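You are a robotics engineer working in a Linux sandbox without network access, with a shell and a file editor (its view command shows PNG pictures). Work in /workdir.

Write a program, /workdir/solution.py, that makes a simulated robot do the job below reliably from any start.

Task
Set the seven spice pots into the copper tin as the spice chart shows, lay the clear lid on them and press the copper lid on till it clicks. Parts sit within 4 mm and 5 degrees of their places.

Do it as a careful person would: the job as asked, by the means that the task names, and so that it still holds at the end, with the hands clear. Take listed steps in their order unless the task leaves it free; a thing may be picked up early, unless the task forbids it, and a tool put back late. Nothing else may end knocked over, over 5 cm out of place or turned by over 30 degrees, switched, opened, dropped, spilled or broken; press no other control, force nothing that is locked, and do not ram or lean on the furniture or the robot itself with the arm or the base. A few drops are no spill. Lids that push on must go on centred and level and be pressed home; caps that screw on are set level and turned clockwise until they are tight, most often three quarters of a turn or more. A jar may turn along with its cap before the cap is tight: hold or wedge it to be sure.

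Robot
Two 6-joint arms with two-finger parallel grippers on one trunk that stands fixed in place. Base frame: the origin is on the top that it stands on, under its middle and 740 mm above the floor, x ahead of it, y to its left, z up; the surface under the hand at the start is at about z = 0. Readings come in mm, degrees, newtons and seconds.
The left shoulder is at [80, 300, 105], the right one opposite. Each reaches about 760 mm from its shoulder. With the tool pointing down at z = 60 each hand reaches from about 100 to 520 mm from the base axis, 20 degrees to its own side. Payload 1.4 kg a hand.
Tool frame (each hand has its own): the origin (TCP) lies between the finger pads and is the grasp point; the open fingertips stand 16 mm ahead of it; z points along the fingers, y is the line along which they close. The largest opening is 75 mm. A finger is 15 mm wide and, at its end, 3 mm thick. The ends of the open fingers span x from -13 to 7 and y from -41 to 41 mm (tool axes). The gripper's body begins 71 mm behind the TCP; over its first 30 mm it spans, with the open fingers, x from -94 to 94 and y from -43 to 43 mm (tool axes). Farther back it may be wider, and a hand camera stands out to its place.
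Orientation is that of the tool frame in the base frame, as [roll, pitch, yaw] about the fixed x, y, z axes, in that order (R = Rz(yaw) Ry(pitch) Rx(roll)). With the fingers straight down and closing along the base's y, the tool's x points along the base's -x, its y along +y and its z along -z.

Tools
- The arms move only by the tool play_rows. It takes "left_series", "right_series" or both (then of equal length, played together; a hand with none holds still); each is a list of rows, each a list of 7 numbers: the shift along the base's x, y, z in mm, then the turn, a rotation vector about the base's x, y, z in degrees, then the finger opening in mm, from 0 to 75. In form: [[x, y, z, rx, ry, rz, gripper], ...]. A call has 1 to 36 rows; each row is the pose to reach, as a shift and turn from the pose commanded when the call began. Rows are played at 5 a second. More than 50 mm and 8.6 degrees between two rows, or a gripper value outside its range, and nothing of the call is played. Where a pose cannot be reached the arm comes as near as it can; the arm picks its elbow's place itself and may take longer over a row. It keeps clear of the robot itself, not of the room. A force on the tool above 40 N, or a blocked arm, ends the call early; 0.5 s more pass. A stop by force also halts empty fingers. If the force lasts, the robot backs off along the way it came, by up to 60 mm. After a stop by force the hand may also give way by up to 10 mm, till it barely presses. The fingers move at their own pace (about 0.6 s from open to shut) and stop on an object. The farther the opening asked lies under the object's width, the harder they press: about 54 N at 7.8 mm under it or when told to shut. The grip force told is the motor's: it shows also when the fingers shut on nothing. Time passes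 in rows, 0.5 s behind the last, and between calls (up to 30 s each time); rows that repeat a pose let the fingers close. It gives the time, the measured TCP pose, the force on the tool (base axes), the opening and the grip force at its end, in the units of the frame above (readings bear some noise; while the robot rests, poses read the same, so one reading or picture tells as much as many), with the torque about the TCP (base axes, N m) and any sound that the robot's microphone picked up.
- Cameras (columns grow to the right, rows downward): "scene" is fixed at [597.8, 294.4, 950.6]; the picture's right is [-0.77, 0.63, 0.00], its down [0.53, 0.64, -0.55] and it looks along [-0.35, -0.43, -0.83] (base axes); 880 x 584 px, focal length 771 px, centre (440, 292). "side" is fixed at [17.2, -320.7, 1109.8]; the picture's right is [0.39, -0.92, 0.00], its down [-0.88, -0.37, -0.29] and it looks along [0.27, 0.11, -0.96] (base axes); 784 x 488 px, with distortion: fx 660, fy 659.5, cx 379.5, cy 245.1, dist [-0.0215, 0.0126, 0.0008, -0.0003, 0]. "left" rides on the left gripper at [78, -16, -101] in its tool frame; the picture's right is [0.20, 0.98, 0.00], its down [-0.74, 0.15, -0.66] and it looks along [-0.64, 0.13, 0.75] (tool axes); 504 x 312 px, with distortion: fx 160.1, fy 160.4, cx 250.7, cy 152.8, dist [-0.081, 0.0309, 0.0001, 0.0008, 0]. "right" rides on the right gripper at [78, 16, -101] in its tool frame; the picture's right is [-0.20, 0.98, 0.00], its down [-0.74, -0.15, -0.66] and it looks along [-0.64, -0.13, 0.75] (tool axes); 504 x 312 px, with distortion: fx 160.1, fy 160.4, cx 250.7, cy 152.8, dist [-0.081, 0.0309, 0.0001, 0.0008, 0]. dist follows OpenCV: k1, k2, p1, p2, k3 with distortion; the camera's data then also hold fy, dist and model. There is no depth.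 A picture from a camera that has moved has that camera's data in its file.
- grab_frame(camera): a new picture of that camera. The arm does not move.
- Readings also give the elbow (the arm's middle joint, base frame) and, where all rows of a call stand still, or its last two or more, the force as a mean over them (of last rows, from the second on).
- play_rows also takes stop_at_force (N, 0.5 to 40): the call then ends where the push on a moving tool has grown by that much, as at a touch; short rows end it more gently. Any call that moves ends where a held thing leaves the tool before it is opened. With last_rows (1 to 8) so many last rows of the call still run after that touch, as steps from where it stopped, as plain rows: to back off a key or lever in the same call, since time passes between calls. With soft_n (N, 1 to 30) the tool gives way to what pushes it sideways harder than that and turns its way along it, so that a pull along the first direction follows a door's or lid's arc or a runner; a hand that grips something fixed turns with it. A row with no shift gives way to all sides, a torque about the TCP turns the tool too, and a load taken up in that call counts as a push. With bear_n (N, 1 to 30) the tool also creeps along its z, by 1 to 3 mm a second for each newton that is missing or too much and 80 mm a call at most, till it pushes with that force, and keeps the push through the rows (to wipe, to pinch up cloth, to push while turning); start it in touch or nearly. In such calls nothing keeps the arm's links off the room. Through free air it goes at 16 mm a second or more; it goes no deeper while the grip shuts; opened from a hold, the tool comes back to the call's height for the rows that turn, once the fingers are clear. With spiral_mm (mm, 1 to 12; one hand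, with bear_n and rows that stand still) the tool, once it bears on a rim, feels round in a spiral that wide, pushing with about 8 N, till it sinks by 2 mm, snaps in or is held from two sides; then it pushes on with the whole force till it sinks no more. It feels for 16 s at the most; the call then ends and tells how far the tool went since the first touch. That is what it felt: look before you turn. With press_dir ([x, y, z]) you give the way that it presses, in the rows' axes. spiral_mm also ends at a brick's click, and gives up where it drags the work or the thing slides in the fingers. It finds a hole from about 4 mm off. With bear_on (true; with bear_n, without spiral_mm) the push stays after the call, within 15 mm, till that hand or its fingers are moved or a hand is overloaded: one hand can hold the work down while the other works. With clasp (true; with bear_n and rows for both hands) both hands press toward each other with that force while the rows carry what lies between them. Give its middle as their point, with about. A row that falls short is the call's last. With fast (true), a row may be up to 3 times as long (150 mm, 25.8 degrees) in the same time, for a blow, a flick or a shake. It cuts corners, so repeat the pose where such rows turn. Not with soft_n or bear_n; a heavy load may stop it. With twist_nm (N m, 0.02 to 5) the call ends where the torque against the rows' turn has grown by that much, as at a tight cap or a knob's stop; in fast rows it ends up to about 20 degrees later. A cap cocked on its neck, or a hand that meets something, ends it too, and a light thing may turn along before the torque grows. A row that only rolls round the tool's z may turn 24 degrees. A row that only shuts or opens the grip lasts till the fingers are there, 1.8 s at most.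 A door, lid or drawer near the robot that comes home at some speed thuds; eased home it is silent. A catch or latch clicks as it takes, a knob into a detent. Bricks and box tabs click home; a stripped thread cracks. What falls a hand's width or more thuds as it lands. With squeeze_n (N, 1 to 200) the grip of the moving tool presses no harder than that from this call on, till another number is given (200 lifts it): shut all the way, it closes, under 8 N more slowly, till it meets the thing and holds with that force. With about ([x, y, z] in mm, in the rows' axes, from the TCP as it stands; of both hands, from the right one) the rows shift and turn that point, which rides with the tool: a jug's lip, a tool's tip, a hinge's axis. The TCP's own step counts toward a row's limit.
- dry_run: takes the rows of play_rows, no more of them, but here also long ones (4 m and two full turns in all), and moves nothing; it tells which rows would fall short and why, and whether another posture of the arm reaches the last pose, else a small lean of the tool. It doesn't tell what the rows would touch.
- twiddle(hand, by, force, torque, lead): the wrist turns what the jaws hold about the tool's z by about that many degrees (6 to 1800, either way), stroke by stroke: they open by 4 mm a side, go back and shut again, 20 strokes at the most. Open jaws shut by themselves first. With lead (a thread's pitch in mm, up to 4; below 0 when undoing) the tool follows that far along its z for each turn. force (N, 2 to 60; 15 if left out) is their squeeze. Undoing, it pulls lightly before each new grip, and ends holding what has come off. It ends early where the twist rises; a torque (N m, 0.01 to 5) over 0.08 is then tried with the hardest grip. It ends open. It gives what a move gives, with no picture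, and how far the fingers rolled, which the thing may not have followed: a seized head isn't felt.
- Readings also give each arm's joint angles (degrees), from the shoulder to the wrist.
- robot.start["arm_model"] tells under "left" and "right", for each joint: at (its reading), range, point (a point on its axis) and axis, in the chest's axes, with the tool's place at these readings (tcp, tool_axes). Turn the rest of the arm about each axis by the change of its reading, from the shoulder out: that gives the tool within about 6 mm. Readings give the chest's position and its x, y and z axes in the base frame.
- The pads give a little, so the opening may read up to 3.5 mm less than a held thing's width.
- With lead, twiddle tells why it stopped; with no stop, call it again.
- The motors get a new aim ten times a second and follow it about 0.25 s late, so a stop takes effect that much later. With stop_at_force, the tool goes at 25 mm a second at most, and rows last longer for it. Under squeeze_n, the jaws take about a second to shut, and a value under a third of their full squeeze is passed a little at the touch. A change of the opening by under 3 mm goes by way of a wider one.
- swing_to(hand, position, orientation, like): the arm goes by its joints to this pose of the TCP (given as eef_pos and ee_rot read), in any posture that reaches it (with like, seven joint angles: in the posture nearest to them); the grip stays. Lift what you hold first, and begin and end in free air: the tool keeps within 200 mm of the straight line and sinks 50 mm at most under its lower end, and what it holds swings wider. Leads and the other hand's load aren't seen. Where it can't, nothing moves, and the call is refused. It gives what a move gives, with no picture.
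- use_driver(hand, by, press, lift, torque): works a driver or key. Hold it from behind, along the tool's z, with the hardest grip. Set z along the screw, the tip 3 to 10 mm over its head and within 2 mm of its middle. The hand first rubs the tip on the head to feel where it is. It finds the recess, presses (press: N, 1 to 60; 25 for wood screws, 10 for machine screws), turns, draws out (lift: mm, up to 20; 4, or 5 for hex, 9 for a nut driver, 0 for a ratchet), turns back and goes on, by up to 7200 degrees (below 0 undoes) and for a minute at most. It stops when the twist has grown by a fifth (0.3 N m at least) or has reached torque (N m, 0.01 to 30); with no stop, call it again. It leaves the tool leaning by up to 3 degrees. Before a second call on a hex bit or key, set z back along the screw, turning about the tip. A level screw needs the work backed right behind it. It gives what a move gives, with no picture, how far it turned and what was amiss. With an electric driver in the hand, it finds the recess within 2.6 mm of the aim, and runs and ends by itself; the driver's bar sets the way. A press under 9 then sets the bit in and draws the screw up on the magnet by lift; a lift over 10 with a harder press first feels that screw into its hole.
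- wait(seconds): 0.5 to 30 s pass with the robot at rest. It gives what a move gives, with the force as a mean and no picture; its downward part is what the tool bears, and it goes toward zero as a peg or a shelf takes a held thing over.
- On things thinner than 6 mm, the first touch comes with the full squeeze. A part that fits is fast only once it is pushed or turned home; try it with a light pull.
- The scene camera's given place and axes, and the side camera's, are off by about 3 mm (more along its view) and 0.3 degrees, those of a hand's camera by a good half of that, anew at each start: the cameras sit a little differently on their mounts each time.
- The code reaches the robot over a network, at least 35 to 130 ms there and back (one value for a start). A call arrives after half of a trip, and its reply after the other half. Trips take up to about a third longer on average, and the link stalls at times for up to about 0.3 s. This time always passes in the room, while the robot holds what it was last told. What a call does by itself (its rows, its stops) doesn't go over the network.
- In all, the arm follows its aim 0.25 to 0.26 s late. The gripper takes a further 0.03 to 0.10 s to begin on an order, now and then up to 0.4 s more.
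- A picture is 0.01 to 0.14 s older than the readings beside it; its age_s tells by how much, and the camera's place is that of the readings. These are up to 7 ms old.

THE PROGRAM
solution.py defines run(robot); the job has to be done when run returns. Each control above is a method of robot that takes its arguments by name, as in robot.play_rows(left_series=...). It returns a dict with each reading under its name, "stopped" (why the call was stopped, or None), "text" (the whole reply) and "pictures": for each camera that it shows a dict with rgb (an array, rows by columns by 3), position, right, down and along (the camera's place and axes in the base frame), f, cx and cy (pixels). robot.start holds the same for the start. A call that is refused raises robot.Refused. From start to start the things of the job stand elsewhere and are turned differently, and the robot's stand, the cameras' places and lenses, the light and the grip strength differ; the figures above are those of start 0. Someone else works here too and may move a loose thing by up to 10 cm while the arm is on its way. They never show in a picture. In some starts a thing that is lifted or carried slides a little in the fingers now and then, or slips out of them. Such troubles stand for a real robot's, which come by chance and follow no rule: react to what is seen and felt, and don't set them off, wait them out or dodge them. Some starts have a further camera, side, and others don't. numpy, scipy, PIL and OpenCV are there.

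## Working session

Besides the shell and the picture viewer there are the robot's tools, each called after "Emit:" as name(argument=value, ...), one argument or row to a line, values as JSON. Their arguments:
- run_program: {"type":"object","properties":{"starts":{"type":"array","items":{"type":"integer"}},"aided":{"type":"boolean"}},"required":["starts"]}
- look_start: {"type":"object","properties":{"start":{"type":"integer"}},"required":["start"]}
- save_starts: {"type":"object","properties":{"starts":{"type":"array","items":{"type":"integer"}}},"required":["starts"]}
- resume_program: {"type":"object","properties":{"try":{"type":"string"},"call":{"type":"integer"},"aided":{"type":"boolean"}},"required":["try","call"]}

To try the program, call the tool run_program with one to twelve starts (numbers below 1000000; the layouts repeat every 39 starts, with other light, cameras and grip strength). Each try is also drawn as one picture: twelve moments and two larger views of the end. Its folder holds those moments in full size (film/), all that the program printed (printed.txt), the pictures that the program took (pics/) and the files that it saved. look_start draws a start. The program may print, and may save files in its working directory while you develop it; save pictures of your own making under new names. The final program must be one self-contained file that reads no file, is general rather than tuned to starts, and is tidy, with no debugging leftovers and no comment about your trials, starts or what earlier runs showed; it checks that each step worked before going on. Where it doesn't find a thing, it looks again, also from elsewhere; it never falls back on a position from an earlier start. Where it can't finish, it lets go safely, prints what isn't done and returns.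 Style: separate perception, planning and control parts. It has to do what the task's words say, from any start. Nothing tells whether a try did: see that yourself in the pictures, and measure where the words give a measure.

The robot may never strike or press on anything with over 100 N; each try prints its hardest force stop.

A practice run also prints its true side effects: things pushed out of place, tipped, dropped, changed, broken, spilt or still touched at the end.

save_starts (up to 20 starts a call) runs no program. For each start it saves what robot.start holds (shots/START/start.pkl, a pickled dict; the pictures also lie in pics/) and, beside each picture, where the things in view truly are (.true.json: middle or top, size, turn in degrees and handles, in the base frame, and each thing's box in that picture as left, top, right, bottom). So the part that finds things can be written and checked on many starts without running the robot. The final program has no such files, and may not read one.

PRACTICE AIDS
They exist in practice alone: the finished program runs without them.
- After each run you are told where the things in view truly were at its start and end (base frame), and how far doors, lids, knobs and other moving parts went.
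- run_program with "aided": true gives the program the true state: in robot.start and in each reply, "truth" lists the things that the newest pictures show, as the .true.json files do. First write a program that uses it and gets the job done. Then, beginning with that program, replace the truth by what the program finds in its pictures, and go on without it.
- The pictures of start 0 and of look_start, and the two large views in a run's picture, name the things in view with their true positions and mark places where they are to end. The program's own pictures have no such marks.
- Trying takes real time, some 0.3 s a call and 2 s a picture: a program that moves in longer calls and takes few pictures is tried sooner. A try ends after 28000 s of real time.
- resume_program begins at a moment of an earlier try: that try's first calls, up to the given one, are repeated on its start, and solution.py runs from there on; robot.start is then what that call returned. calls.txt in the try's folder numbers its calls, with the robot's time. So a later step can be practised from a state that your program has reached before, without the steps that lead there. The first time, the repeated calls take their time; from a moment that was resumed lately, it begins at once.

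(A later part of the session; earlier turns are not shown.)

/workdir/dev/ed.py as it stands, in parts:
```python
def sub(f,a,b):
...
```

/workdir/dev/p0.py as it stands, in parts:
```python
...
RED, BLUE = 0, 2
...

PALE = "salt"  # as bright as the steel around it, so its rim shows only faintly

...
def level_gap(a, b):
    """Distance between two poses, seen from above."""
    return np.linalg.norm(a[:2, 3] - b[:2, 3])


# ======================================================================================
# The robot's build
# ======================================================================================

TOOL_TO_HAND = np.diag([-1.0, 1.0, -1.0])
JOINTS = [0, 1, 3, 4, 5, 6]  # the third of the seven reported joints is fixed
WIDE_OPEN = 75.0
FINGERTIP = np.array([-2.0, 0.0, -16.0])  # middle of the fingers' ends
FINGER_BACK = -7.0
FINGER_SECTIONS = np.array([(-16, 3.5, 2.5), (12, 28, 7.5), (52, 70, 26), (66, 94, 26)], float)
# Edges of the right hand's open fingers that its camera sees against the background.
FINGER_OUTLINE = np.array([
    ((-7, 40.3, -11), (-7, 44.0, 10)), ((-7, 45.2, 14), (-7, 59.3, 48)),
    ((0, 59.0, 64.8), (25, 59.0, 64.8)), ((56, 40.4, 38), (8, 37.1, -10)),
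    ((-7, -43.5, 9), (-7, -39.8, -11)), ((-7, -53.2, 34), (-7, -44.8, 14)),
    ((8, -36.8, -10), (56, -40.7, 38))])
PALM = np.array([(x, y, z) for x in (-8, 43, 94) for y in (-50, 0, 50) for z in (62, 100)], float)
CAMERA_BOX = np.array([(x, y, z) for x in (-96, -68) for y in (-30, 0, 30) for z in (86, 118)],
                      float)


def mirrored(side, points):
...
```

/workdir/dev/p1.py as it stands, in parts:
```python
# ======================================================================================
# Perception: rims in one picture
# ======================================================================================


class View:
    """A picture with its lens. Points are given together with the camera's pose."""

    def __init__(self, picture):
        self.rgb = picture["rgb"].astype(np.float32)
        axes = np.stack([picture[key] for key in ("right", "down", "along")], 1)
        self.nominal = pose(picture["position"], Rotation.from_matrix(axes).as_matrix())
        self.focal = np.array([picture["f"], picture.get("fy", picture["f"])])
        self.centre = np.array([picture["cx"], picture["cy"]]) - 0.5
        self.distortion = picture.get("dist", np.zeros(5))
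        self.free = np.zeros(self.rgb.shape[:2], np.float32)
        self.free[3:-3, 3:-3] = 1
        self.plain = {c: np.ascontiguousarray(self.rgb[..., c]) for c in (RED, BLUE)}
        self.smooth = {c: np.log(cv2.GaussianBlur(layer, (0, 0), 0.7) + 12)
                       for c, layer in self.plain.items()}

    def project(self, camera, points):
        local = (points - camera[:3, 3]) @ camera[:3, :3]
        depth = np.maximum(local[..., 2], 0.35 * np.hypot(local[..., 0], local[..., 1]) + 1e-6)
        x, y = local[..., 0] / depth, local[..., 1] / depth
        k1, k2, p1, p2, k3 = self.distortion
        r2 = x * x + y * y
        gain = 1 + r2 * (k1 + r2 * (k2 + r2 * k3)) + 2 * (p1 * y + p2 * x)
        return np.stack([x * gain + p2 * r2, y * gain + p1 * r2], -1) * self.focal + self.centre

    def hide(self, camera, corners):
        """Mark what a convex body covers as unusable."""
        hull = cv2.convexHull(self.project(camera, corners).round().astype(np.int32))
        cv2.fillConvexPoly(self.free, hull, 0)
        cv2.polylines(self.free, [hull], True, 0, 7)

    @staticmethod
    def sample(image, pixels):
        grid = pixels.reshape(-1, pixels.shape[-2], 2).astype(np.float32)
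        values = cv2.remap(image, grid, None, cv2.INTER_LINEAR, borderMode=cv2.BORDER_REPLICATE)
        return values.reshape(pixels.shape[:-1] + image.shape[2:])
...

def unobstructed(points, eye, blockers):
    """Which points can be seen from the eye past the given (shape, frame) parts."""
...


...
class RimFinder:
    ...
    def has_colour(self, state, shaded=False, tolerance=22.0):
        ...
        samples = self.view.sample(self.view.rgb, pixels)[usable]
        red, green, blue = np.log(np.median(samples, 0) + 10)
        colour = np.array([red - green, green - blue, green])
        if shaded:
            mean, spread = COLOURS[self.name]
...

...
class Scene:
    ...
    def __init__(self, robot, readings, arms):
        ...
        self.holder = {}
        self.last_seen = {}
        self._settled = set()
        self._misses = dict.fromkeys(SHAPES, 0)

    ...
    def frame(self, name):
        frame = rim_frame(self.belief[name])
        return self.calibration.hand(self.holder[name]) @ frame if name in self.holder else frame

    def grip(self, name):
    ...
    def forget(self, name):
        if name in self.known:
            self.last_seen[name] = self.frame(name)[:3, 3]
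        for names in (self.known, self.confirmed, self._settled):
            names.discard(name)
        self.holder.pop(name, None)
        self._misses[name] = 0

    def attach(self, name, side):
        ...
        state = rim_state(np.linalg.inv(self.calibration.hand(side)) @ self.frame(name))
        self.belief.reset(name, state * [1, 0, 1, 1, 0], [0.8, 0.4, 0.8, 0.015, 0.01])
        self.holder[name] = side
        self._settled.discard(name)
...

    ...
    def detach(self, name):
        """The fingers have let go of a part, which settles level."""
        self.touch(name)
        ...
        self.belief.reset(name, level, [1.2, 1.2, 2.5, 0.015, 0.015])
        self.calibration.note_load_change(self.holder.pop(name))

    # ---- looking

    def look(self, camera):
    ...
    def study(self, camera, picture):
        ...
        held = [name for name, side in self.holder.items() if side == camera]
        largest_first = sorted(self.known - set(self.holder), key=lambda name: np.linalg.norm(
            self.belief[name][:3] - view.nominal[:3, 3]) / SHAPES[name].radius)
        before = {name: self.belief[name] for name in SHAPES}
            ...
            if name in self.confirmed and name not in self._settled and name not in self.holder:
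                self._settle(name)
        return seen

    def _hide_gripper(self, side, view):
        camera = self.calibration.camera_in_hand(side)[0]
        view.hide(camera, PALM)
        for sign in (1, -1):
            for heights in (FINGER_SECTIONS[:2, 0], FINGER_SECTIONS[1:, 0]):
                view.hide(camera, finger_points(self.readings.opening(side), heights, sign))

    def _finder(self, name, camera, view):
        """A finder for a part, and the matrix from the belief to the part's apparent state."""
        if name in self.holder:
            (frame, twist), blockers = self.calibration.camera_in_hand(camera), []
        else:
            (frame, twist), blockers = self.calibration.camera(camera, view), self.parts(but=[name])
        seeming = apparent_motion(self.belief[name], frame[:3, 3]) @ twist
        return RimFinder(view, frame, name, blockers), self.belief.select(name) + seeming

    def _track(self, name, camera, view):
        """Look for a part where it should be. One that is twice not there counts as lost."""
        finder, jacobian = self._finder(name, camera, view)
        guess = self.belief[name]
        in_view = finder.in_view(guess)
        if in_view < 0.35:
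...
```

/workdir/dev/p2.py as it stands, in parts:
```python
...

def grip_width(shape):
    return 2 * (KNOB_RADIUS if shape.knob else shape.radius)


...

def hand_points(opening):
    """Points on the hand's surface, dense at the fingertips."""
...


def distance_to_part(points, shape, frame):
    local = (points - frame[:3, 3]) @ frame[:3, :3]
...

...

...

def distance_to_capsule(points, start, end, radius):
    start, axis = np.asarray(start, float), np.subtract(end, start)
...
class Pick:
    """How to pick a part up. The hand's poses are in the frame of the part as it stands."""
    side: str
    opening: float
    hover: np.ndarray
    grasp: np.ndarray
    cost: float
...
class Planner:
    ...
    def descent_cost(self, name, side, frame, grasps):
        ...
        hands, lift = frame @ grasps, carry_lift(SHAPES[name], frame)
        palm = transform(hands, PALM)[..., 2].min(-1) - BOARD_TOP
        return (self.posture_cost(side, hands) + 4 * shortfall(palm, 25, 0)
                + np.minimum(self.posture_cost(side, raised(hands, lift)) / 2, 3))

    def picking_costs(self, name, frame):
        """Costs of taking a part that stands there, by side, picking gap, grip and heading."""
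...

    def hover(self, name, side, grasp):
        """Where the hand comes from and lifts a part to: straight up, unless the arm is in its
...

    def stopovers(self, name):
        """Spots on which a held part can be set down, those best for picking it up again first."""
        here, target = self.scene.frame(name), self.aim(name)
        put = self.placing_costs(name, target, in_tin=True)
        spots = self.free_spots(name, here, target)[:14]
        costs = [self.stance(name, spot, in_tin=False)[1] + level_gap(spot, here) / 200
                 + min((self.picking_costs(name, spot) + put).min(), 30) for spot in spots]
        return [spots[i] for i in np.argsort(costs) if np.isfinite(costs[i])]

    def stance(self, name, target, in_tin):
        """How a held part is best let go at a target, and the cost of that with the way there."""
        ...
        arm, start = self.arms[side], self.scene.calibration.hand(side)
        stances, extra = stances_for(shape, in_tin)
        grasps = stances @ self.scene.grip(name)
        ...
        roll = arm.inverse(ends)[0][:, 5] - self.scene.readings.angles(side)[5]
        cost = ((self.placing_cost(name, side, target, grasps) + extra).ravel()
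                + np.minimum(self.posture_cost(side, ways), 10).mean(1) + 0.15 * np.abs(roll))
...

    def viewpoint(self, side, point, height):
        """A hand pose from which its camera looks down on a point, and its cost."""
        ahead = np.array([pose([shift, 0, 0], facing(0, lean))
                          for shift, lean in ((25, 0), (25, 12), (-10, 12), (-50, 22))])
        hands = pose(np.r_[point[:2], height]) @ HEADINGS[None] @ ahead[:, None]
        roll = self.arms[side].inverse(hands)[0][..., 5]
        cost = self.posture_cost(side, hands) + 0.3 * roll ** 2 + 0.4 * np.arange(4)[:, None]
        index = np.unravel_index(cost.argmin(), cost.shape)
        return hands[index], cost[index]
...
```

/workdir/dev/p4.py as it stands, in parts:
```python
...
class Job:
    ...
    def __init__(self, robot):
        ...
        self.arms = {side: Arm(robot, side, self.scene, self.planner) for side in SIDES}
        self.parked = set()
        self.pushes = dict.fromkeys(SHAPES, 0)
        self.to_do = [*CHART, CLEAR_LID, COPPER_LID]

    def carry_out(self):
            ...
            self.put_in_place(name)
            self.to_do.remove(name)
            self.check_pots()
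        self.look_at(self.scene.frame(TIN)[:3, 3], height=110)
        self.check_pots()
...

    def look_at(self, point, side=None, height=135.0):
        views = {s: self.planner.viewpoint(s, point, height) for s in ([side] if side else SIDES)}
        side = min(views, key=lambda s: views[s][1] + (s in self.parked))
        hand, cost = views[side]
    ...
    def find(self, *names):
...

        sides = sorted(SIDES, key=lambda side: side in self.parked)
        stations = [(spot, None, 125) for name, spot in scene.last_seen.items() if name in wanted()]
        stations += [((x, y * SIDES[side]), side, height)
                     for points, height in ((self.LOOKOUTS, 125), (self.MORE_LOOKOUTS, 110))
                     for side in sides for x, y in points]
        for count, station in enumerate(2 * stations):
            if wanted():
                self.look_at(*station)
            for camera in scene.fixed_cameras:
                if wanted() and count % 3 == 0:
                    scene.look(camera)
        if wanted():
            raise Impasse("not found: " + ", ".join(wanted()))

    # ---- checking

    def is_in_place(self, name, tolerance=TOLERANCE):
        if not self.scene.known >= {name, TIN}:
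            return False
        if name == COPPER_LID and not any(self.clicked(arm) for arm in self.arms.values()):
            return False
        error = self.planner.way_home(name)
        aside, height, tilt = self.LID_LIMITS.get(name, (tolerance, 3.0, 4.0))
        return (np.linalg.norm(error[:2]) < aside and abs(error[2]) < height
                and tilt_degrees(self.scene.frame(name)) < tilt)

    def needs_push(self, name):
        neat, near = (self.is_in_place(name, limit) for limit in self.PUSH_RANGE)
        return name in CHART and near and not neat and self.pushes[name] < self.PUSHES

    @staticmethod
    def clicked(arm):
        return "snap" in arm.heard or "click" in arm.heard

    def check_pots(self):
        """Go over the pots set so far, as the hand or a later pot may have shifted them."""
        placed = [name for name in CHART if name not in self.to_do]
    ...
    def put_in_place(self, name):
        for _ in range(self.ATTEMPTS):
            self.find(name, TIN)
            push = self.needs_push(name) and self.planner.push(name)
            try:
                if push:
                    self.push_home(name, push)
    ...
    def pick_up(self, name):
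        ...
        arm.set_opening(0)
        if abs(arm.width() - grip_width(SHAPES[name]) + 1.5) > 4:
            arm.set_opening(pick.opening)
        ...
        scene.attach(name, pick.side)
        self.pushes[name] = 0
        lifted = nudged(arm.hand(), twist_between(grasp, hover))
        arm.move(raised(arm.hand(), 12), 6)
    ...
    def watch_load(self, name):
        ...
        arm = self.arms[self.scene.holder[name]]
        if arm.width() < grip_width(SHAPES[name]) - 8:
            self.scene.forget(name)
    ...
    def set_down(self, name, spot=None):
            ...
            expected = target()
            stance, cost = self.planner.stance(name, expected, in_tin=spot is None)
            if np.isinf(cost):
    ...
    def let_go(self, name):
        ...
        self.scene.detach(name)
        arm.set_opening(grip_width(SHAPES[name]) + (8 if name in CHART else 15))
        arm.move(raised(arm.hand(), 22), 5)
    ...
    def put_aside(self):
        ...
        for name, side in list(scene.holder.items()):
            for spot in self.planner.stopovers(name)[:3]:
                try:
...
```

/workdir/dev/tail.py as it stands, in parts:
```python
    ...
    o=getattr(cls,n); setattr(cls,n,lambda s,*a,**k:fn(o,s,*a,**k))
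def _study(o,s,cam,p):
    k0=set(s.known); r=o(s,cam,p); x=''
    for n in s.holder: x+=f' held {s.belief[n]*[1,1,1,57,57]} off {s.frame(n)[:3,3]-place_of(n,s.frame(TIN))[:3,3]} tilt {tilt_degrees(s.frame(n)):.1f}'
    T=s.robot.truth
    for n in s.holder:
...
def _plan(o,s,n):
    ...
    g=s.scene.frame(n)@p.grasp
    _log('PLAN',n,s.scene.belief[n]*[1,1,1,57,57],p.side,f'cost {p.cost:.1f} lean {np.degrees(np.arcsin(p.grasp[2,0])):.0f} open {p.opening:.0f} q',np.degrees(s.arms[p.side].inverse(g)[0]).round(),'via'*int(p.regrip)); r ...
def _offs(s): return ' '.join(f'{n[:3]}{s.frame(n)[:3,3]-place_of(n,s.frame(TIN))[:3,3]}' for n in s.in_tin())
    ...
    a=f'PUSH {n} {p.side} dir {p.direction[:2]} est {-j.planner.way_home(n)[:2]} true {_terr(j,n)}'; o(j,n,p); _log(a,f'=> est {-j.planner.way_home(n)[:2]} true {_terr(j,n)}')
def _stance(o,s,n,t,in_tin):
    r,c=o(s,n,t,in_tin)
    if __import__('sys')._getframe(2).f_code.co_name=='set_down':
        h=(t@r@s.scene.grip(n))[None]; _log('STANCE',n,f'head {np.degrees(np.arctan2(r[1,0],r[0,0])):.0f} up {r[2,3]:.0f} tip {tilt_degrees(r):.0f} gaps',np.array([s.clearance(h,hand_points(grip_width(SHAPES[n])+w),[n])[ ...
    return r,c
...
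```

View /workdir/pics/c.png

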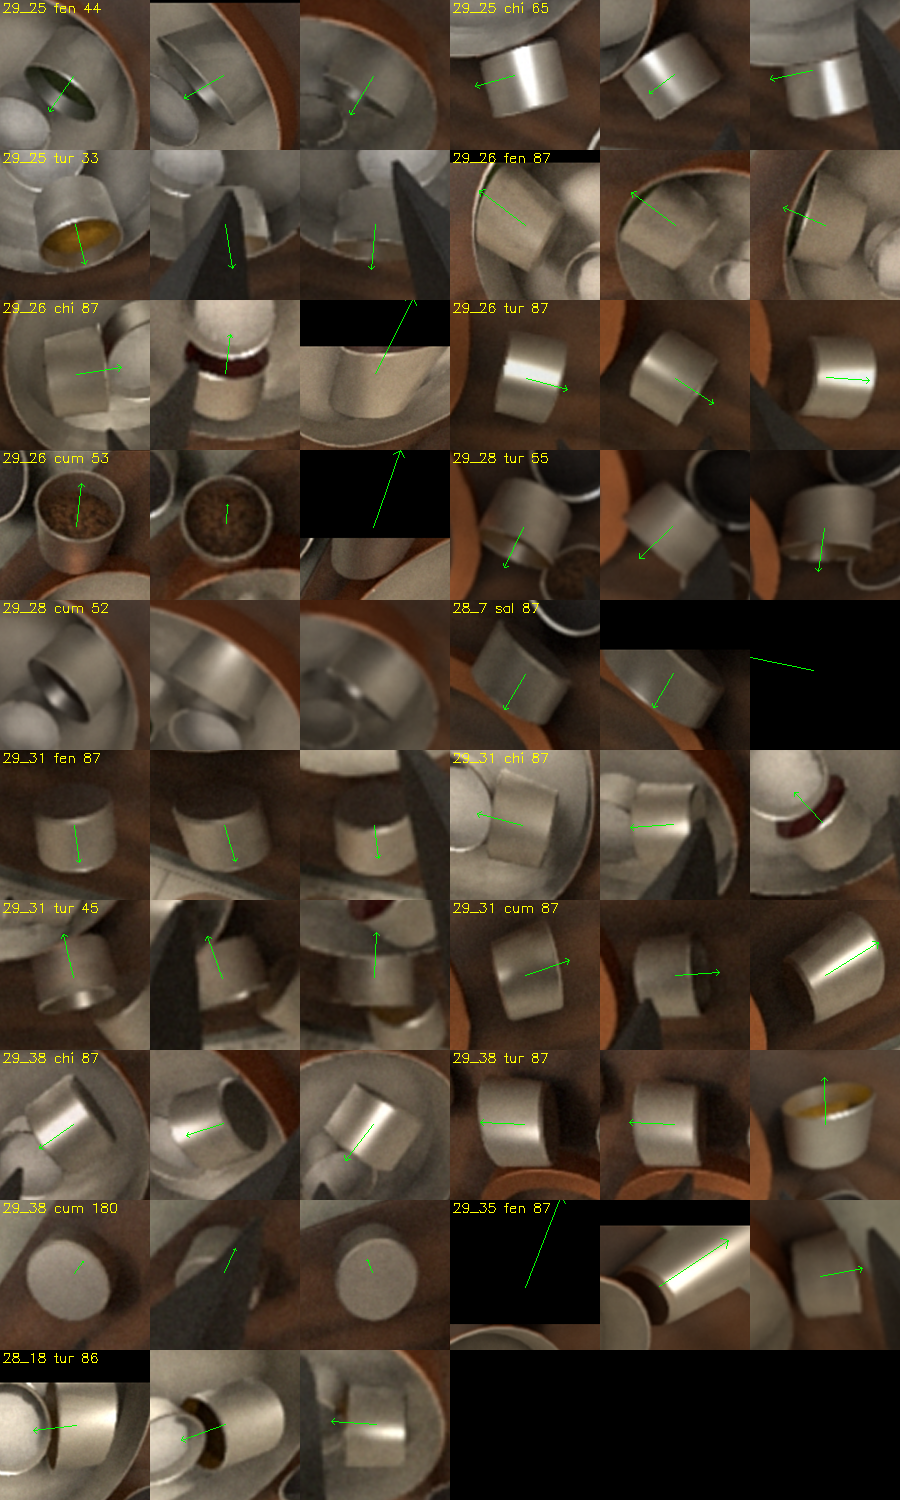

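```bash
cd /workdir/dev; python3 - <<'E'
from ed import sub
# ---------- p0
sub('p0.py','''PALE = "salt"''','''LOG_RGB_TO_COLOUR = np.array([[1, 0, 0], [-1, 1, 1], [0, -1, 0]])

PALE = "salt"''')
sub('p0.py','''    return np.linalg.norm(a[:2, 3] - b[:2, 3])
''','''    return np.linalg.norm(a[:2, 3] - b[:2, 3])


def distance_to_part(points, shape, frame):
    local = (points - frame[:3, 3]) @ frame[:3, :3]
    radial = np.hypot(local[..., 0], local[..., 1])

    def distance(beside, over):
        return np.where(over > 0, np.hypot(beside.clip(0), over), np.maximum(beside, over))

    beside = radial - shape.radius
    if shape is TIN_SHAPE:
        beside = np.maximum(beside, shape.hole - radial)
    result = distance(beside, np.maximum(local[..., 2], -shape.height - local[..., 2]))
    if shape.knob:
        result = np.minimum(result, distance(radial - KNOB_RADIUS, local[..., 2] - shape.knob))
    return result


def middle_height(axes):
    """How high the middle of a pot with this axis is over its lowest point."""
    return (POT_SHAPE.radius * np.hypot(axes[..., 0], axes[..., 1])
            + POT_SHAPE.height / 2 * np.abs(axes[..., 2]))
''')
s=open('p2.py').read(); a=s.index('def distance_to_part'); b=s.index('def distance_to_capsule'); s=s[:a]+s[b:]
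a=s.index('def grip_width'); b=s.index('def hand_points')
s=s[:a]+'''class Options:
    """Poses to choose from, each with a cost."""

    def __init__(self, pairs):
        self.poses, self.costs = map(np.array, zip(*pairs))

    def all_round(self):
        """The poses by option and heading, and their costs."""
        return HEADINGS[None] @ self.poses[:, None], self.costs[:, None]


@dataclass(eq=False)
class Hold:
    """A kind of grip."""
    width: float
    grips: Options  # hand poses in the part's frame
    aside: Options  # stances in which the part may be let go on the board
    home: Options = None  # the same in the tin


def grip_at(fingertip, rotation):
    return pose(fingertip - rotation @ FINGERTIP, rotation)


def grips_from_above(variants):
    """Grips from (lean, the fingertips' shift, their height over the rim)."""
    return Options((grip_at([shift, 0, height], facing(0, lean)),
                    ((lean - 6) / 35) ** 2 + (shift / 6) ** 2 + (0 < -height < POT_GRIP_DEPTH))
                   for lean, shift, height in variants)


def tipped(rotation):
    """The stance of a pot on its edge or on its side."""
    middle = [0, 0, middle_height(rotation[:, 2]) - POT_SHAPE.height]
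    return pose(middle + POT_SHAPE.height / 2 * rotation[:, 2], rotation)


KNOB_HOLD = Hold(
    2 * KNOB_RADIUS,
    grips_from_above((lean, 0.0, 2.5 + 0.1 * abs(lean)) for lean in (-10, 0, 10, 20, 28)),
    aside=Options([(pose(), 0.0)]), home=Options([(pose(), 0.0)]))

# A pot is held just under its rim, so that only the thin fingertips go between its neighbours.
# Where the hand lacks room, it may meet the board edge first, or be let go just over the floor
# of the tin.
RIM_HOLD = Hold(
    2 * POT_SHAPE.radius,
    grips_from_above(
        [(lean, shift, -POT_GRIP_DEPTH) for lean in (0, 10, 20, 28) for shift in (-4, -2, 0, 2, 3)]
        + [(lean, shift, 2 - POT_GRIP_DEPTH) for lean, shift in ((-12, -4), (0, -4), (10, -3))]
        + [(lean, -2, -1 - POT_GRIP_DEPTH) for lean in (-12, -24, -36, -46, -55)]),
    aside=Options((tipped(facing(0, tip)), tip / 8) for tip in (0, 8, 16)),
    home=Options((pose([0, 0, height]), height ** 2 / 16) for height in (0, 2.5, 5, 7.5)))

# A toppled pot is taken across its flanks and turned till it will come to rest on its foot,
# or at least on its side.
FLANK_HOLD = Hold(
    2 * POT_SHAPE.radius - 1,
    Options((grip_at([0, 0, -depth] - beyond * facing(0, lean)[:, 2], facing(0, lean)), 6 / beyond)
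            for lean in (*range(-75, 76, 10), -135, 135)
            for depth, beyond in ((16, 9), (16, 4), (8, 4))),
    aside=Options((tipped(facing(0, tip)), min((tip / 20) ** 2, 8))
                  for tip in (0, -14, 14, -26, 26, -36, 36, -90, 90)))

# Where its flanks are not free, it is taken by its ends and laid down in the open.
CROSSWISE = turn([[np.pi / 2, 0, 0], [-np.pi / 2, 0, 0]])
END_HOLD = Hold(
    POT_SHAPE.height,
    Options((grip_at([0, 0, -POT_SHAPE.height / 2] + height * axes[:, 2], axes), height / 10)
            for axes in CROSSWISE for height in (6, 11, 16)),
    aside=Options((tipped(axes), 8.0) for axes in CROSSWISE))


def usual_hold(name):
    return RIM_HOLD if name in CHART else KNOB_HOLD


'''+s[b:]
a=s.index('    def picking_costs'); b=s.index('    def hover(')
s=s[:a]+'''    def picking_costs(self, name, hold, frame):
        """Costs of taking a part that stands there, by side, picking gap, grip and heading."""
        grasps, handiness = hold.grips.all_round()
        handiness = handiness + shortfall(-np.abs((frame @ grasps)[..., 2, 1]), *(
            (-0.4, -0.7) if hold.home else (-0.05, -0.33)))
        level = np.isfinite(handiness)
        table = np.full((len(SIDES), len(PICKING_GAPS), *level.shape), np.inf)
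        for side, costs in zip(SIDES, table):
            descent = handiness.copy()
            descent[level] += self.descent_cost(name, side, frame, grasps[level])
            usable = np.isfinite(descent)
            for cost, (margin, extra) in zip(costs, PICKING_GAPS.items()):
                points = hand_points(hold.width + margin)
                gap = self.clearance(frame @ grasps[usable], points, but=[name])
                cost[usable] = descent[usable] + extra + 8 * shortfall(gap, 6, 0)
        return table

    def placing_costs(self, name, hold, frame, in_tin):
        """Least costs of setting a part down there, by side and grip, to add to picking costs."""
        stances, extra = (hold.home if in_tin else hold.aside).all_round()
        grasps = stances @ hold.grips.poses[:, None, None]
        costs = [self.placing_cost(name, hold, side, frame, grasps) + extra for side in SIDES]
        return np.min(costs, (2, 3))[:, None, :, None]

    def placing_cost(self, name, hold, side, frame, grasps):
        """Cost of setting a part down with these grasps, and of letting go of it there."""
        cost = self.descent_cost(name, side, frame, grasps)
        usable = np.isfinite(cost)
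        holding, releasing = (
            self.clearance(frame @ grasps[usable], hand_points(opening), but=[name])
            for opening in (hold.width, hold.width + RELEASE_GAP))
        cost[usable] += 4 * shortfall(holding, 5, 0.5) + 14 * shortfall(releasing, 3.5, -4)
        return cost

    def pick(self, name):
        """How to pick a part up, or None."""
        holds = (FLANK_HOLD, END_HOLD) if name in self.scene.toppled else (usual_hold(name),)
        picks = filter(None, (self._pick_with(name, hold) for hold in holds))
        return min(picks, key=lambda pick: pick.cost, default=None)

    def _pick_with(self, name, hold):
        source, target, last = self.scene.frame(name), self.aim(name), usual_hold(name)
        take = self.picking_costs(name, hold, source)
        put = self.placing_costs(name, last, target, in_tin=True)
        direct, detour = take + (put if hold is last else np.inf), np.inf
        onward = self.REGRIP_COST + min((put + last.grips.costs[:, None]).min(),
                                        np.inf if hold is last else 0)
        for spot in self.free_spots(name, source, target)[:6]:
            if min(direct.min(), np.min(detour)) > take.min() + onward + 0.5:
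                aside = self.placing_costs(name, hold, spot, in_tin=False)
                detour = np.minimum(detour, take + aside + onward)
        total = np.minimum(direct, detour)
        if np.isinf(total.min()):
            return None
        side, margin, grip, heading = np.unravel_index(total.argmin(), total.shape)
        side, grasp = list(SIDES)[side], HEADINGS[heading] @ hold.grips.poses[grip]
        opening = min(hold.width + list(PICKING_GAPS)[margin], WIDE_OPEN)
        hover = np.linalg.inv(source) @ self.hover(name, side, grasp)
        return Pick(side, hold, opening, hover, grasp, total.min(), total.min() < direct.min())

    def still_fits(self, name, pick, expected):
        """Whether a part stands about as it did when a pick was planned, with room for the hand."""
        frame = self.scene.frame(name)
        gap = self.clearance(frame @ pick.grasp[None], hand_points(pick.opening), but=[name])[0]
        return (gap >= 0 and level_gap(expected, frame) < 10
                and tilt_degrees(np.linalg.inv(expected) @ frame) < 5)

'''+s[b:]
open('p2.py','w').write(s)
sub('p2.py','''        level = np.isfinite(handiness)
        table = np.full((len(SIDES), len(PICKING_GAPS), *level.shape), np.inf)
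        for side, costs in zip(SIDES, table):
            descent = handiness.copy()
            descent[level] += self.descent_cost(name, side, frame, grasps[level])
''','''        table = np.full((len(SIDES), len(PICKING_GAPS), *handiness.shape), np.inf)
        for side, costs in zip(SIDES, table):
            descent = self.descent_cost(name, side, frame, grasps) + handiness
''')
sub('p2.py','''        handiness = handiness + shortfall(-np.abs((frame @ grasps)[..., 2, 1]), *(
            (-0.4, -0.7) if hold.home else (-0.05, -0.33)))
''','''        if hold is not usual_hold(name):
            slant_of_jaws = np.abs((frame @ grasps)[..., 2, 1])
            handiness = handiness + shortfall(-slant_of_jaws, 0, -0.33)
''')
sub('p2.py','*handiness.shape)','*grasps.shape[:2])')
sub('p2.py','''        palm = transform(hands, PALM)[..., 2].min(-1) - BOARD_TOP
        return (self.posture_cost(side, hands) + 4 * shortfall(palm, 25, 0)
                + np.minimum(self.posture_cost(side, raised(hands, lift)) / 2, 3))
''','''        lowest = transform(hands, np.vstack([PALM, CAMERA_BOX]))[..., 2].min(-1)
        cost = 4 * shortfall(lowest - BOARD_TOP, 25, 0)
        usable = np.isfinite(cost)
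        if usable.any():
            low, high = (self.posture_cost(side, raised(hands[usable], up)) for up in (0, lift))
            cost[usable] += low + np.minimum(high / 2, 3)
        return cost
''')
sub('p2.py','''    side: str
    opening: float
''','''    side: str
    hold: Hold
    opening: float
''')
sub('p2.py','def stopovers(self, name):','def stopovers(self, name, hold):')
sub('p2.py','''        here, target = self.scene.frame(name), self.aim(name)
        put = self.placing_costs(name, target, in_tin=True)
''','''        here, target, last = self.scene.frame(name), self.aim(name), usual_hold(name)
        put = self.placing_costs(name, last, target, in_tin=True)
''')
sub('p2.py','''self.stance(name, spot, in_tin=False)[1] + level_gap(spot, here) / 200
                 + min((self.picking_costs(name, spot) + put)''','''self.stance(name, hold, spot, in_tin=False)[1] + level_gap(spot, here) / 200
                 + min((self.picking_costs(name, last, spot) + put)''')
sub('p2.py','def stance(self, name, target, in_tin):','def stance(self, name, hold, target, in_tin):')
sub('p2.py','stances, extra = stances_for(shape, in_tin)','stances, extra = (hold.home if in_tin else hold.aside).all_round()')
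sub('p2.py','self.placing_cost(name, side, target, grasps)','self.placing_cost(name, hold, side, target, grasps)')
sub('p2.py','''    def viewpoint(self, side, point, height):
        """A hand pose from which its camera looks down on a point, and its cost."""
''','''    def viewpoint(self, side, point, height, roll=None):
        """A hand pose from which its camera looks at a point, and its cost: steeply, or at a
        slant and with the wrist at about the given roll."""
''')
sub('p2.py','''        roll = self.arms[side].inverse(hands)[0][..., 5]
        cost = self.posture_cost(side, hands) + 0.3 * roll ** 2 + 0.4 * np.arange(4)[:, None]
''','''        rolls, slants = self.arms[side].inverse(hands)[0][..., 5], np.arange(len(ahead))[:, None]
        cost = self.posture_cost(side, hands)
        if roll is None:
            cost += 0.3 * rolls ** 2 + 0.4 * slants
        else:
            cost += (rolls - roll) ** 2 + 0.5 * slants[::-1]
''')
# ---------- p1
sub('p1.py','''        red, green, blue = np.log(np.median(samples, 0) + 10)
        colour = np.array([red - green, green - blue, green])
''','''        colour = colour_of(np.median(samples, 0))
''')
sub('p1.py','''def unobstructed(points''','''def colour_of(rgb):
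    return np.log(rgb + 10) @ LOG_RGB_TO_COLOUR


def unobstructed(points''')
sub('p1.py','''# ======================================================================================
# Perception: the estimate of the whole scene
''','''# ======================================================================================
# Perception: a toppled pot
# ======================================================================================


class Glimpse:
    """What one view says about guesses at a pot's pose, whichever way up it is.

    A guess is six numbers: the pot's middle, and its axis toward the open end. The outline is
    laid out with z along that axis and x toward the camera.
    """

    BLURS = (3.5, 2.0, 0.8)  # mm, from a coarse search to a fine one
    ENDS = ((27.8, 17.5), (26.0, -17.5))  # radius, and height over the middle
    SPICE_PATCH = spokes(6) * [7, 12, 0] + [11, 0, 18]
    SHADES = (1.0, 0.6, 0.35, 0.2)

    def __init__(self, view, camera, name, others, spot):
        self.view, self.camera = view, camera
        ring = np.vstack([spokes(20), spokes(1)])
        lines = [ring * radius + [0, 0, height] for radius, height in self.ENDS]
        lines += [np.linspace(*[(0.12 * r, sign * 0.98 * r, z) for r, z in self.ENDS], 5)
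                  for sign in (1, -1)]
        self._points = np.vstack([*lines, self.SPICE_PATCH])
        stops = np.cumsum([len(line) for line in lines])
        self._starts = np.setdiff1d(np.arange(stops[-1]), stops - 1)
        middles = (self._points[self._starts] + self._points[self._starts + 1]) / 2
        self._far_half, self._end = middles[:, 0] < 0, np.sign(middles[:, 2])
        layers = np.float32(np.dstack([*self._grain(others), self._spice_likeness(name)]))
        pixel = np.linalg.norm(camera[:3, 3] - spot) / view.focal[0]
        self._layers = [cv2.GaussianBlur(layers, (0, 0), blur / pixel) for blur in self.BLURS]

    def _grain(self, others):
        """The edges' directions as doubled angles, and where no other part explains them."""
        free = self.view.free.copy()
        for shape, frame in others:
            for radius, depth, _ in shape.contours:
                ring = transform(frame, spokes(48) * radius - [0, 0, depth])
                pixels = self.view.project(self.camera, ring).round().astype(np.int32)
                cv2.polylines(free, [pixels], True, 0, 3)
        along_y, along_x = np.gradient(self.view.smooth[BLUE])
        gradient = along_x + 1j * along_y
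        grain = free * gradient ** 2 / (np.abs(gradient) ** 2 + 0.03 ** 2)
        return grain.real, grain.imag, free

    def _spice_likeness(self, name):
        colours = colour_of(cv2.GaussianBlur(self.view.rgb, (0, 0), 1))
        mean, spread = COLOURS[name]
        lit = np.exp(mean @ np.linalg.inv(LOG_RGB_TO_COLOUR)) - 10
        misfit = np.min([(((colours - colour_of(lit * shade)) / spread) ** 2).sum(-1)
                         for shade in self.SHADES], 0)
        return self.view.free * (np.exp(-misfit / 12) - 0.3)

    def judge(self, guesses, level=-1):
        """How well each guess fits, about 0 to 1, and the share of its outline that is in view."""
        middles, axes = guesses[:, :3], guesses[:, 3:]
        sight = unit(self.camera[:3, 3] - middles)
        aside, frontal = unit(np.cross(axes, sight)), (sight * axes).sum(1)
        points = self._points @ np.stack([np.cross(aside, axes), aside, axes], 1)
        pixels = self.view.project(self.camera, points + middles[:, None])
        starts, ends = pixels[:, self._starts], pixels[:, self._starts + 1]
        cos, sin, free, _ = self.view.sample(self._layers[level], (starts + ends) / 2).T
        x, y = (ends - starts).T
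        shown = (~self._far_half | (self._end * frontal[:, None] > 0.1)).T
        length = np.hypot(x, y) + 1e-6
        edges = (shown * (cos * (y * y - x * x) - 2 * sin * x * y) / length).sum(0)
        whole, usable = (shown * length).sum(0), (shown * length * free).sum(0)
        spice = self.view.sample(self._layers[level], pixels[:, -len(self.SPICE_PATCH):])[..., 3]
        colour = spice.mean(1) * np.clip(2 * frontal - 0.3, 0, 1)
        return edges / (0.4 * whole + 0.6 * usable) + 0.4 * colour, usable / whole


class BodyFinder:
    """Finds a pot that lies, leans or stands on its head by its outline in several views."""

    ON_ITS_SIDE = np.radians(87)
    # Rounds of a random search: the level of blur, the steps' size and the guesses that go on.
    ROUNDS = ((0, 4.0, 150), (0, 3.0, 80), (1, 2.5, 40), (1, 1.8, 20), (1, 1.3, 10),
              (2, 1.0, 8), (2, 0.7, 4), (2, 0.4, 2), (2, 0.25, 1))

    def __init__(self, name, others, views, spot):
        self.name, self.others, self._rng = name, others, np.random.default_rng(0)
        self._glimpses = [Glimpse(*view, name, others, np.r_[spot[:2], 40]) for view in views]
        self.frame = pose()
        self._refine(np.vstack([self._scatter(spot) for _ in range(40)]), self.ROUNDS)

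    def follow(self, view, camera):
        """Refine the pose by one more view. Gives False if that view speaks against it."""
        glimpse = Glimpse(view, camera, self.name, self.others, self._best[0, :3])
        if glimpse.judge(self._best)[1][0] < 0.5:
            return True
        self._glimpses = [*self._glimpses[-6:], glimpse]
        self._refine(self._best, self.ROUNDS[3:])
        return glimpse.judge(self._best)[0][0] > 0.2

    def _scores(self, guesses, level):
        middles, axes = guesses[:, :3], guesses[:, 3:]
        possible = middles[:, 2] - middle_height(axes) > -5
        for shape, frame in self.others:
            possible &= distance_to_part(middles, shape, frame) > 13
        fit = np.mean([glimpse.judge(guesses, level)[0] for glimpse in self._glimpses], 0)
        return possible * (fit - np.clip(-0.2 * axes[:, 2], 0, 0.05))

    def _scatter(self, spot, count=5000, reach=130.0):
        """The best of many guesses around a spot, most of them at rest on the board."""
        rng = self._rng
        tilts = np.where(rng.random(count) < 0.35, self.ON_ITS_SIDE, rng.uniform(0, np.pi, count))
        axes = np.c_[unit(rng.normal(size=(count, 2))) * np.sin(tilts)[:, None], np.cos(tilts)]
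        floors = np.where(rng.random(count) < 0.7, BOARD_TOP + 1, rng.uniform(0, 52, count))
        places = spot[:2] + rng.uniform(-reach, reach, (count, 2))
        guesses = np.c_[places, floors + middle_height(axes), axes]
        return guesses[np.argsort(-self._scores(guesses, 0))[:10]]

    def _refine(self, guesses, rounds):
        for level, width, kept in rounds:
            tries = max(30, 600 // len(guesses))
            steps = width * self._rng.normal(size=(len(guesses), tries, 6))
            steps[:, :2] = 0
            guesses = guesses[:, None] + steps * np.repeat([1, 0.04], 3)
            guesses[..., 3:] = unit(guesses[..., 3:])
            guesses[:, 1::4, 3:] *= -1
            scores = self._scores(guesses.reshape(-1, 6), level).reshape(-1, tries)
            order = np.argsort(-scores.max(1))[:kept]
            guesses = guesses[order, scores.argmax(1)[order]]
        self._best, self.score = guesses, scores.max()
        middle, axis = guesses[0, :3], guesses[0, 3:]
        pivot = np.cross(self.frame[:3, 2], axis) + 1e-9
        change = turn(unit(pivot) * np.arctan2(np.linalg.norm(pivot), self.frame[:3, 2] @ axis))
        self.frame = pose(middle + axis * POT_SHAPE.height / 2, change @ self.frame[:3, :3])


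# ======================================================================================
# Perception: the estimate of the whole scene
''')
sub('p1.py','''        self.last_seen = {}
        self._settled''','''        self.toppled = {}  # the pots that do not stand on their feet, with their finders
        self.last_seen = {name: [] for name in SHAPES}
        self._recent_views = []
        self._settled''')
sub('p1.py','''        return self.calibration.hand(self.holder[name]) @ frame if name in self.holder else frame
''','''        if name in self.holder:
            return self.calibration.hand(self.holder[name]) @ frame
        return self.toppled[name].frame if name in self.toppled else frame
''')
sub('p1.py','''            self.last_seen[name] = self.frame(name)[:3, 3]
''','''            spot = self.frame(name)[:3, 3]
            elsewhere = [old for old in self.last_seen[name] if np.linalg.norm(old - spot) > 100]
            self.last_seen[name] = [spot, *elsewhere[:2]]
''')
sub('p1.py','''        self.holder.pop(name, None)
''','''        self.holder.pop(name, None)
        self.toppled.pop(name, None)
''')
sub('p1.py','''        self.belief.reset(name, state * [1, 0, 1, 1, 0], [0.8, 0.4, 0.8, 0.015, 0.01])
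''','''        centred = state if name in self.toppled else state * [1, 0, 1, 1, 0]
        self.belief.reset(name, centred, [0.8, 0.4, 0.8, 0.015, 0.01])
''')
sub('p1.py','''        self.calibration.note_load_change(self.holder.pop(name))
''','''        self.calibration.note_load_change(self.holder.pop(name))
        if self.toppled.pop(name, None):
            self.forget(name)
''')
sub('p1.py','"""The fingers have let go of a part, which settles level."""','"""The fingers have let go of a part. It settles level, unless it was toppled."""')
sub('p1.py','''                self._settle(name)
        return seen
''','''                self._settle(name)
        if camera in SIDES:
            newest = view, self.calibration.camera(camera, view)[0]
            self._recent_views = [*self._recent_views[-3:], newest]
            for name in set(self.toppled) - set(self.holder):
                if self.toppled[name].follow(*newest):
                    seen.add(name)
                else:
                    self.forget(name)
        return seen

    def find_body(self, name, spot, least_score):
        """Search the last views for a pot near a spot by its outline. Gives whether it is there."""
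        body = BodyFinder(name, self.parts(but=[name]), self._recent_views, spot)
        found = body.score > least_score
        if found or name in self.toppled:
            self.forget(name)
        if found:
            self.known.add(name)
            self.belief.reset(name, rim_state(body.frame), [3, 3, 3, 0.1, 0.1])
            if tilt_degrees(body.frame) > 20:
                self.toppled[name] = body
        return found
''')
sub('p1.py','''        largest_first = sorted(self.known - set(self.holder), key=lambda name: np.linalg.norm(
''','''        standing = self.known - set(self.holder) - set(self.toppled)
        largest_first = sorted(standing, key=lambda name: np.linalg.norm(
''')
# ---------- p4
sub('p4.py','''        self.parked = set()
''','''        self.parked = set()
        self.hold = None  # on the part that was picked up last
''')
sub('p4.py','''            self.to_do.remove(name)
            self.check_pots()
''','''            self.to_do.remove(name)
''')
sub('p4.py','''    def look_at(self, point, side=None, height=135.0):
        views = {s: self.planner.viewpoint(s, point, height) for s in ([side] if side else SIDES)}
''','''    def look_at(self, point, side=None, height=135.0, roll=None):
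        views = {s: self.planner.viewpoint(s, point, height, roll)
                 for s in ([side] if side else SIDES)}
''')
s=open('p4.py').read(); a=s.index('        sides = sorted(SIDES, key=lambda side: side in self.parked)'); b=s.index('    # ---- checking')
s=s[:a]+'''        sides = sorted(SIDES, key=lambda side: side in self.parked)
        stations = [((x, y * SIDES[side]), side, height)
                    for points, height in ((self.LOOKOUTS, 125), (self.MORE_LOOKOUTS, 110))
                    for side in sides for x, y in points]
        for more_spots in ([], [], [station[0] for station in stations]):
            for name in names:
                for spot in scene.last_seen[name] + more_spots:
                    if name in wanted():
                        self.inspect(name, spot)
            for count, station in enumerate(stations):
                for camera in scene.fixed_cameras:
                    if wanted() and count % 3 == 0:
                        scene.look(camera)
                if not wanted():
                    return
                self.look_at(*station)
        if wanted():
            raise Impasse("not found: " + ", ".join(wanted()))

    def inspect(self, name, spot):
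        """Look for a part near a spot; for a pot from several sides, as it may have toppled."""
        scene = self.scene

        def focus():
            return scene.frame(name)[:3, 3] if name in scene.known else np.array(spot)

        self.look_at(spot, height=125)
        for least_score in (0.3, 0.42) if name in CHART else ():
            for roll in (-1.75, 0.0, 1.75):
                self.look_at(focus(), roll=roll)
                if name in scene.confirmed and tilt_degrees(scene.frame(name)) < 25:
                    return
            if not scene.find_body(name, focus(), least_score):
                return

'''+s[b:]
open('p4.py','w').write(s)
sub('p4.py','''            self.find(name, TIN)
            push =''','''            self.find(name, TIN)
            if name in CHART and name in self.to_do and name not in self.scene.in_tin():
                self.check_pots()
            push =''')
sub('p4.py','abs(arm.width() - grip_width(SHAPES[name]) + 1.5)','abs(arm.width() - pick.hold.width + 1.5)')
sub('p4.py','''        self.pushes[name] = 0
        lifted''','''        self.hold, self.pushes[name] = pick.hold, 0
        lifted''')
sub('p4.py','arm.width() < grip_width(SHAPES[name]) - 8','arm.width() < self.hold.width - 8')
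sub('p4.py','self.planner.stance(name, expected,','self.planner.stance(name, self.hold, expected,')
sub('p4.py','arm.set_opening(grip_width(SHAPES[name]) + (8 if name in CHART else 15))','arm.set_opening(self.hold.width + (8 if self.hold is RIM_HOLD else 15))')
sub('p4.py','self.planner.stopovers(name)','self.planner.stopovers(name, self.hold)')
# ---------- dev tail
sub('tail.py','''def _stance(o,s,n,t,in_tin):
    r,c=o(s,n,t,in_tin)''','''def _stance(o,s,n,hold,t,in_tin):
    r,c=o(s,n,hold,t,in_tin)''')
sub('tail.py','grip_width(SHAPES[n])+w','hold.width+w')
sub('tail.py',"_log('PLAN',n,s.scene.belief[n]*[1,1,1,57,57],p.side,","_log('PLAN',n,rim_state(s.scene.frame(n))*[1,1,1,57,57],p.side,p.hold.width,")
sub('tail.py','''    for n in s.holder:
        if _TN''','''    for n in set(s.toppled)-set(s.holder): x+=_body(s,n,s.toppled[n])
    for n in s.holder:
        if _TN''')
sub('tail.py','def _study(','''def _body(s,n,b):
    T=s.robot.truth; x=f' BODY {n} {b._best[0,:3]} ax {b._best[0,3:]} tilt {tilt_degrees(b.frame):.0f} s {b.score:.2f} {[int(100*g.judge(b._best)[0][0]) for g in b._glimpses]}'
    if _TN[n] in T: x+=f' ERR {b._best[0,:3]-s.frame(TIN)[:3,3]+[0,0,23]-(np.array(T[_TN[n]]["centre"])-T[_TN[TIN]]["centre"])} ttilt {T[_TN[n]]["tilt"]}'
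    return x
def _bf(o,b,n,*a):
    o(b,n,*a); _log('SEARCH',_body(_J.scene,n,b))
_wrap(BodyFinder,'__init__',_bf)
def _study(''')
E
grep -n "grip_width\|grips_for\|stances_for" p?.py; grep -h "^DROP\|^FELL" ../runs/029_*/log.txt | paste - - | cut -c1-130 | head -24
cat > t24.py <<'E'
# planner on toppled pots
from t3 import *
import types
for s in eval(sys.argv[1]):
  rng=np.random.default_rng(s)
  for case in range(4):
    sc,pl=truth_scene(s); names=list(CHART); k=int(rng.integers(1,7)); n=names[k]; c=sc.frame(TIN)[:3,3]
    for m in names[:k]: sc.belief.reset(m,rim_state(place_of(m,sc.frame(TIN))),np.ones(5))
    tilt=rng.choice([87,87,87,50,179]) if case else 87; hd=rng.uniform(-180,180); R=facing(hd,-tilt); ax=R[:,2]
    if case==0: m=place_of(n,sc.frame(TIN))[:3,3].copy(); m[2]=14
    else:
        for _ in range(999):
            m=np.r_[rng.uniform(130,450),c[1]+rng.uniform(-280,250),10]
            if all(np.linalg.norm(m[:2]-f[:2,3])>sh.radius+33 for sh,f in sc.parts([n])) and all(np.linalg.norm(m[:2]-a.base)>110 for a in pl.arms.values()): break
    m[2]+=middle_height(ax); sc.toppled[n]=types.SimpleNamespace(frame=pose(m+18*ax,R)); o=f'{s} {"in" if case==0 else "  "} {n[:3]} {m[:2].astype(int)} t{tilt} h{hd:.0f}:'; t=time.time()
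    for step in range(4):
        p=pl.pick(n); f=sc.frame(n)
        if p is None: o+=' NONE'; break
        g=f@p.grasp; o+=f' | {p.side[0]} w{p.hold.width:.0f} c{p.cost:.1f} lean{np.degrees(np.arcsin(g[2,0])):.0f}'
        if b:=bad(pl,p.side,pl.parking(p.side),f@p.hover): o+=f'!come{b}'
        sethand(sc,p.side,g); sc.attach(n,p.side); sethand(sc,p.side,f@p.hover)
        tg=pl.stopovers(n,p.hold)[0]; st,cc=pl.stance(n,p.hold,tg,False); h=tg@st@sc.grip(n)
        if b:=bad(pl,p.side,f@p.hover,raised(h,carry_lift(SHAPES[n],tg)),n): o+=f'!way{b}'
        o+=f'>{np.degrees(np.arcsin(h[2,0])):.0f} tip{tilt_degrees(st):.0f} c{cc:.1f}'; sc.holder.pop(n)
        if tilt_degrees(st)<50: break
        sc.toppled[n].frame=tg@st
    print(o,f'{time.time()-t:.0f}s',flush=True)
E
export OMP_NUM_THREADS=1; (timeout 200 python3 t24.py "(0,5,10,15)" > /tmp/a.txt 2>&1 &) ; timeout 200 python3 t24.py "(20,25,30,35)"; sleep 3; cat /tmp/a.txt
```

```text
DROP 68 fennel in [219.2 -90.5  55.7]	FELL 76 fennel in [234.0, -91.0, 44.0] 44 False
DROP 90 chilli out [359.4 -25.6  55.5]	FELL 98 chilli out [367.0, -13.0, 40.0] 65 False
DROP 111 turmeric slot [332.3 -93.   49.5]	FELL 119 turmeric slot [345.0, -95.0, 56.0] 33 False
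DROP 182 fennel in [284.5 138.   55.6]	FELL 192 fennel in [222.0, 70.0, 41.0] 87 False
DROP 207 chilli slot [334.9  59.1  49.5]	FELL 216 chilli slot [316.0, 74.0, 41.0] 87 False
DROP 230 turmeric lid [ 318.4 -204.7   35.4]	FELL 238 turmeric lid [325.0, -173.0, 37.0] 87 False
DROP 252 cumin out [181.1 130.1  55.6]	FELL 260 cumin out [175.0, 154.0, 40.0] 53 True
DROP 67 fennel slot [ 305.7 -162.5   49.8]	FELL 75 fennel slot [304.0, -157.0, 32.0] 0 True
DROP 99 turmeric lid [ 313.1 -296.1   36. ]	FELL 107 turmeric lid [327.0, -281.0, 40.0] 55 False
DROP 120 cumin in [225.2 -84.9  55.8]	FELL 128 cumin in [233.0, -89.0, 44.0] 52 False
DROP 67 fennel out [378.3 -61.3  55.2]	FELL 75 fennel out [417.0, -44.0, 37.0] 87 False
DROP 87 chilli in [320.6 -44.4  55.3]	FELL 95 chilli in [306.0, -70.0, 41.0] 87 False
DROP 110 turmeric slot [344.8 -74.3  49.2]	FELL 119 turmeric slot [399.0, -71.0, 40.0] 45 False
DROP 133 cumin lid [ 395.1 -347.7   35.8]	FELL 141 cumin lid [390.0, -308.0, 37.0] 87 False
DROP 86 fennel slot [309.3 103.3  49.6]	FELL 94 fennel slot [305.0, 100.0, 32.0] 0 True
DROP 106 chilli in [263.6 226.2  55.7]	FELL 114 chilli in [274.0, 198.0, 41.0] 87 False
DROP 126 turmeric lid [ 314.6 -104.7   36.1]	FELL 135 turmeric lid [223.0, -103.0, 37.0] 87 False
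DROP 151 cumin out [238.9  77.1  55.6]	FELL 159 cumin out [197.0, 19.0, 28.0] 180 False
20 in mus [ 223 -117] t87 h-14: | l w36 c11.8 lean30>0 tip90 c8.0 | l w55 c3.7 lean45>-31 tip14 c0.5 25s
20    chi [ 260 -330] t179 h8: | r w55 c13.4 lean46>-45 tip90 c9.0 | r w55 c5.4 lean-15>49 tip26 c1.8 37s
20    fen [ 235 -320] t87 h175: | r w36 c11.2 lean-0>-0 tip90 c8.1 | r w36 c11.1 lean6>-0 tip90 c8.0 | r w36 c11.1 lean6>-0 tip90 c8.1 | r w36 c11.1 lean6>-0 tip90 c8.0 62s
20    fen [ 176 -167] t87 h42: | l w55 c4.3 lean32>-41 tip14 c1.2 17s
25 in cum [290 -41] t87 h-180: | l w36 c11.2 lean30>-0 tip90 c8.0 | l w55 c4.4 lean35>-41 tip14 c1.3 39s
25    fen [447  37] t87 h-48: | r w55 c5.1 lean30>-41 tip14 c1.6 17s
0 in mus [ 189 -221] t87 h-83: | r w36 c12.1 lean12>-0 tip90 c8.2 | r w55 c3.9 lean-35>41 tip14 c0.5 48s
0    cum [390  11] t87 h-174: | r w55 c3.7 lean42>-31 tip14 c0.8 22s
0    fen [ 363 -378] t87 h83: | r w55 c3.7 lean42>-31 tip14 c0.5 11s
0    cum [449  47] t87 h15: | l w55 c11.0 lean-11>49 tip26 c1.9 20s
5 in dry [239 -70] t87 h111: | r w36 c12.3 lean-0>-0 tip90 c8.2 | r w55 c4.1 lean45>-31 tip14 c0.7 31s
5    dry [ 147 -176] t87 h-77: | r w55 c4.7 lean31>-41 tip14 c1.2 21s
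5    cum [145 149] t87 h-164: | r w55 c3.7 lean42>-31 tip14 c1.4 10s
5    tur [269 136] t87 h-96: | r w55 c4.5 lean52>-21 tip14 c1.1 17s
```

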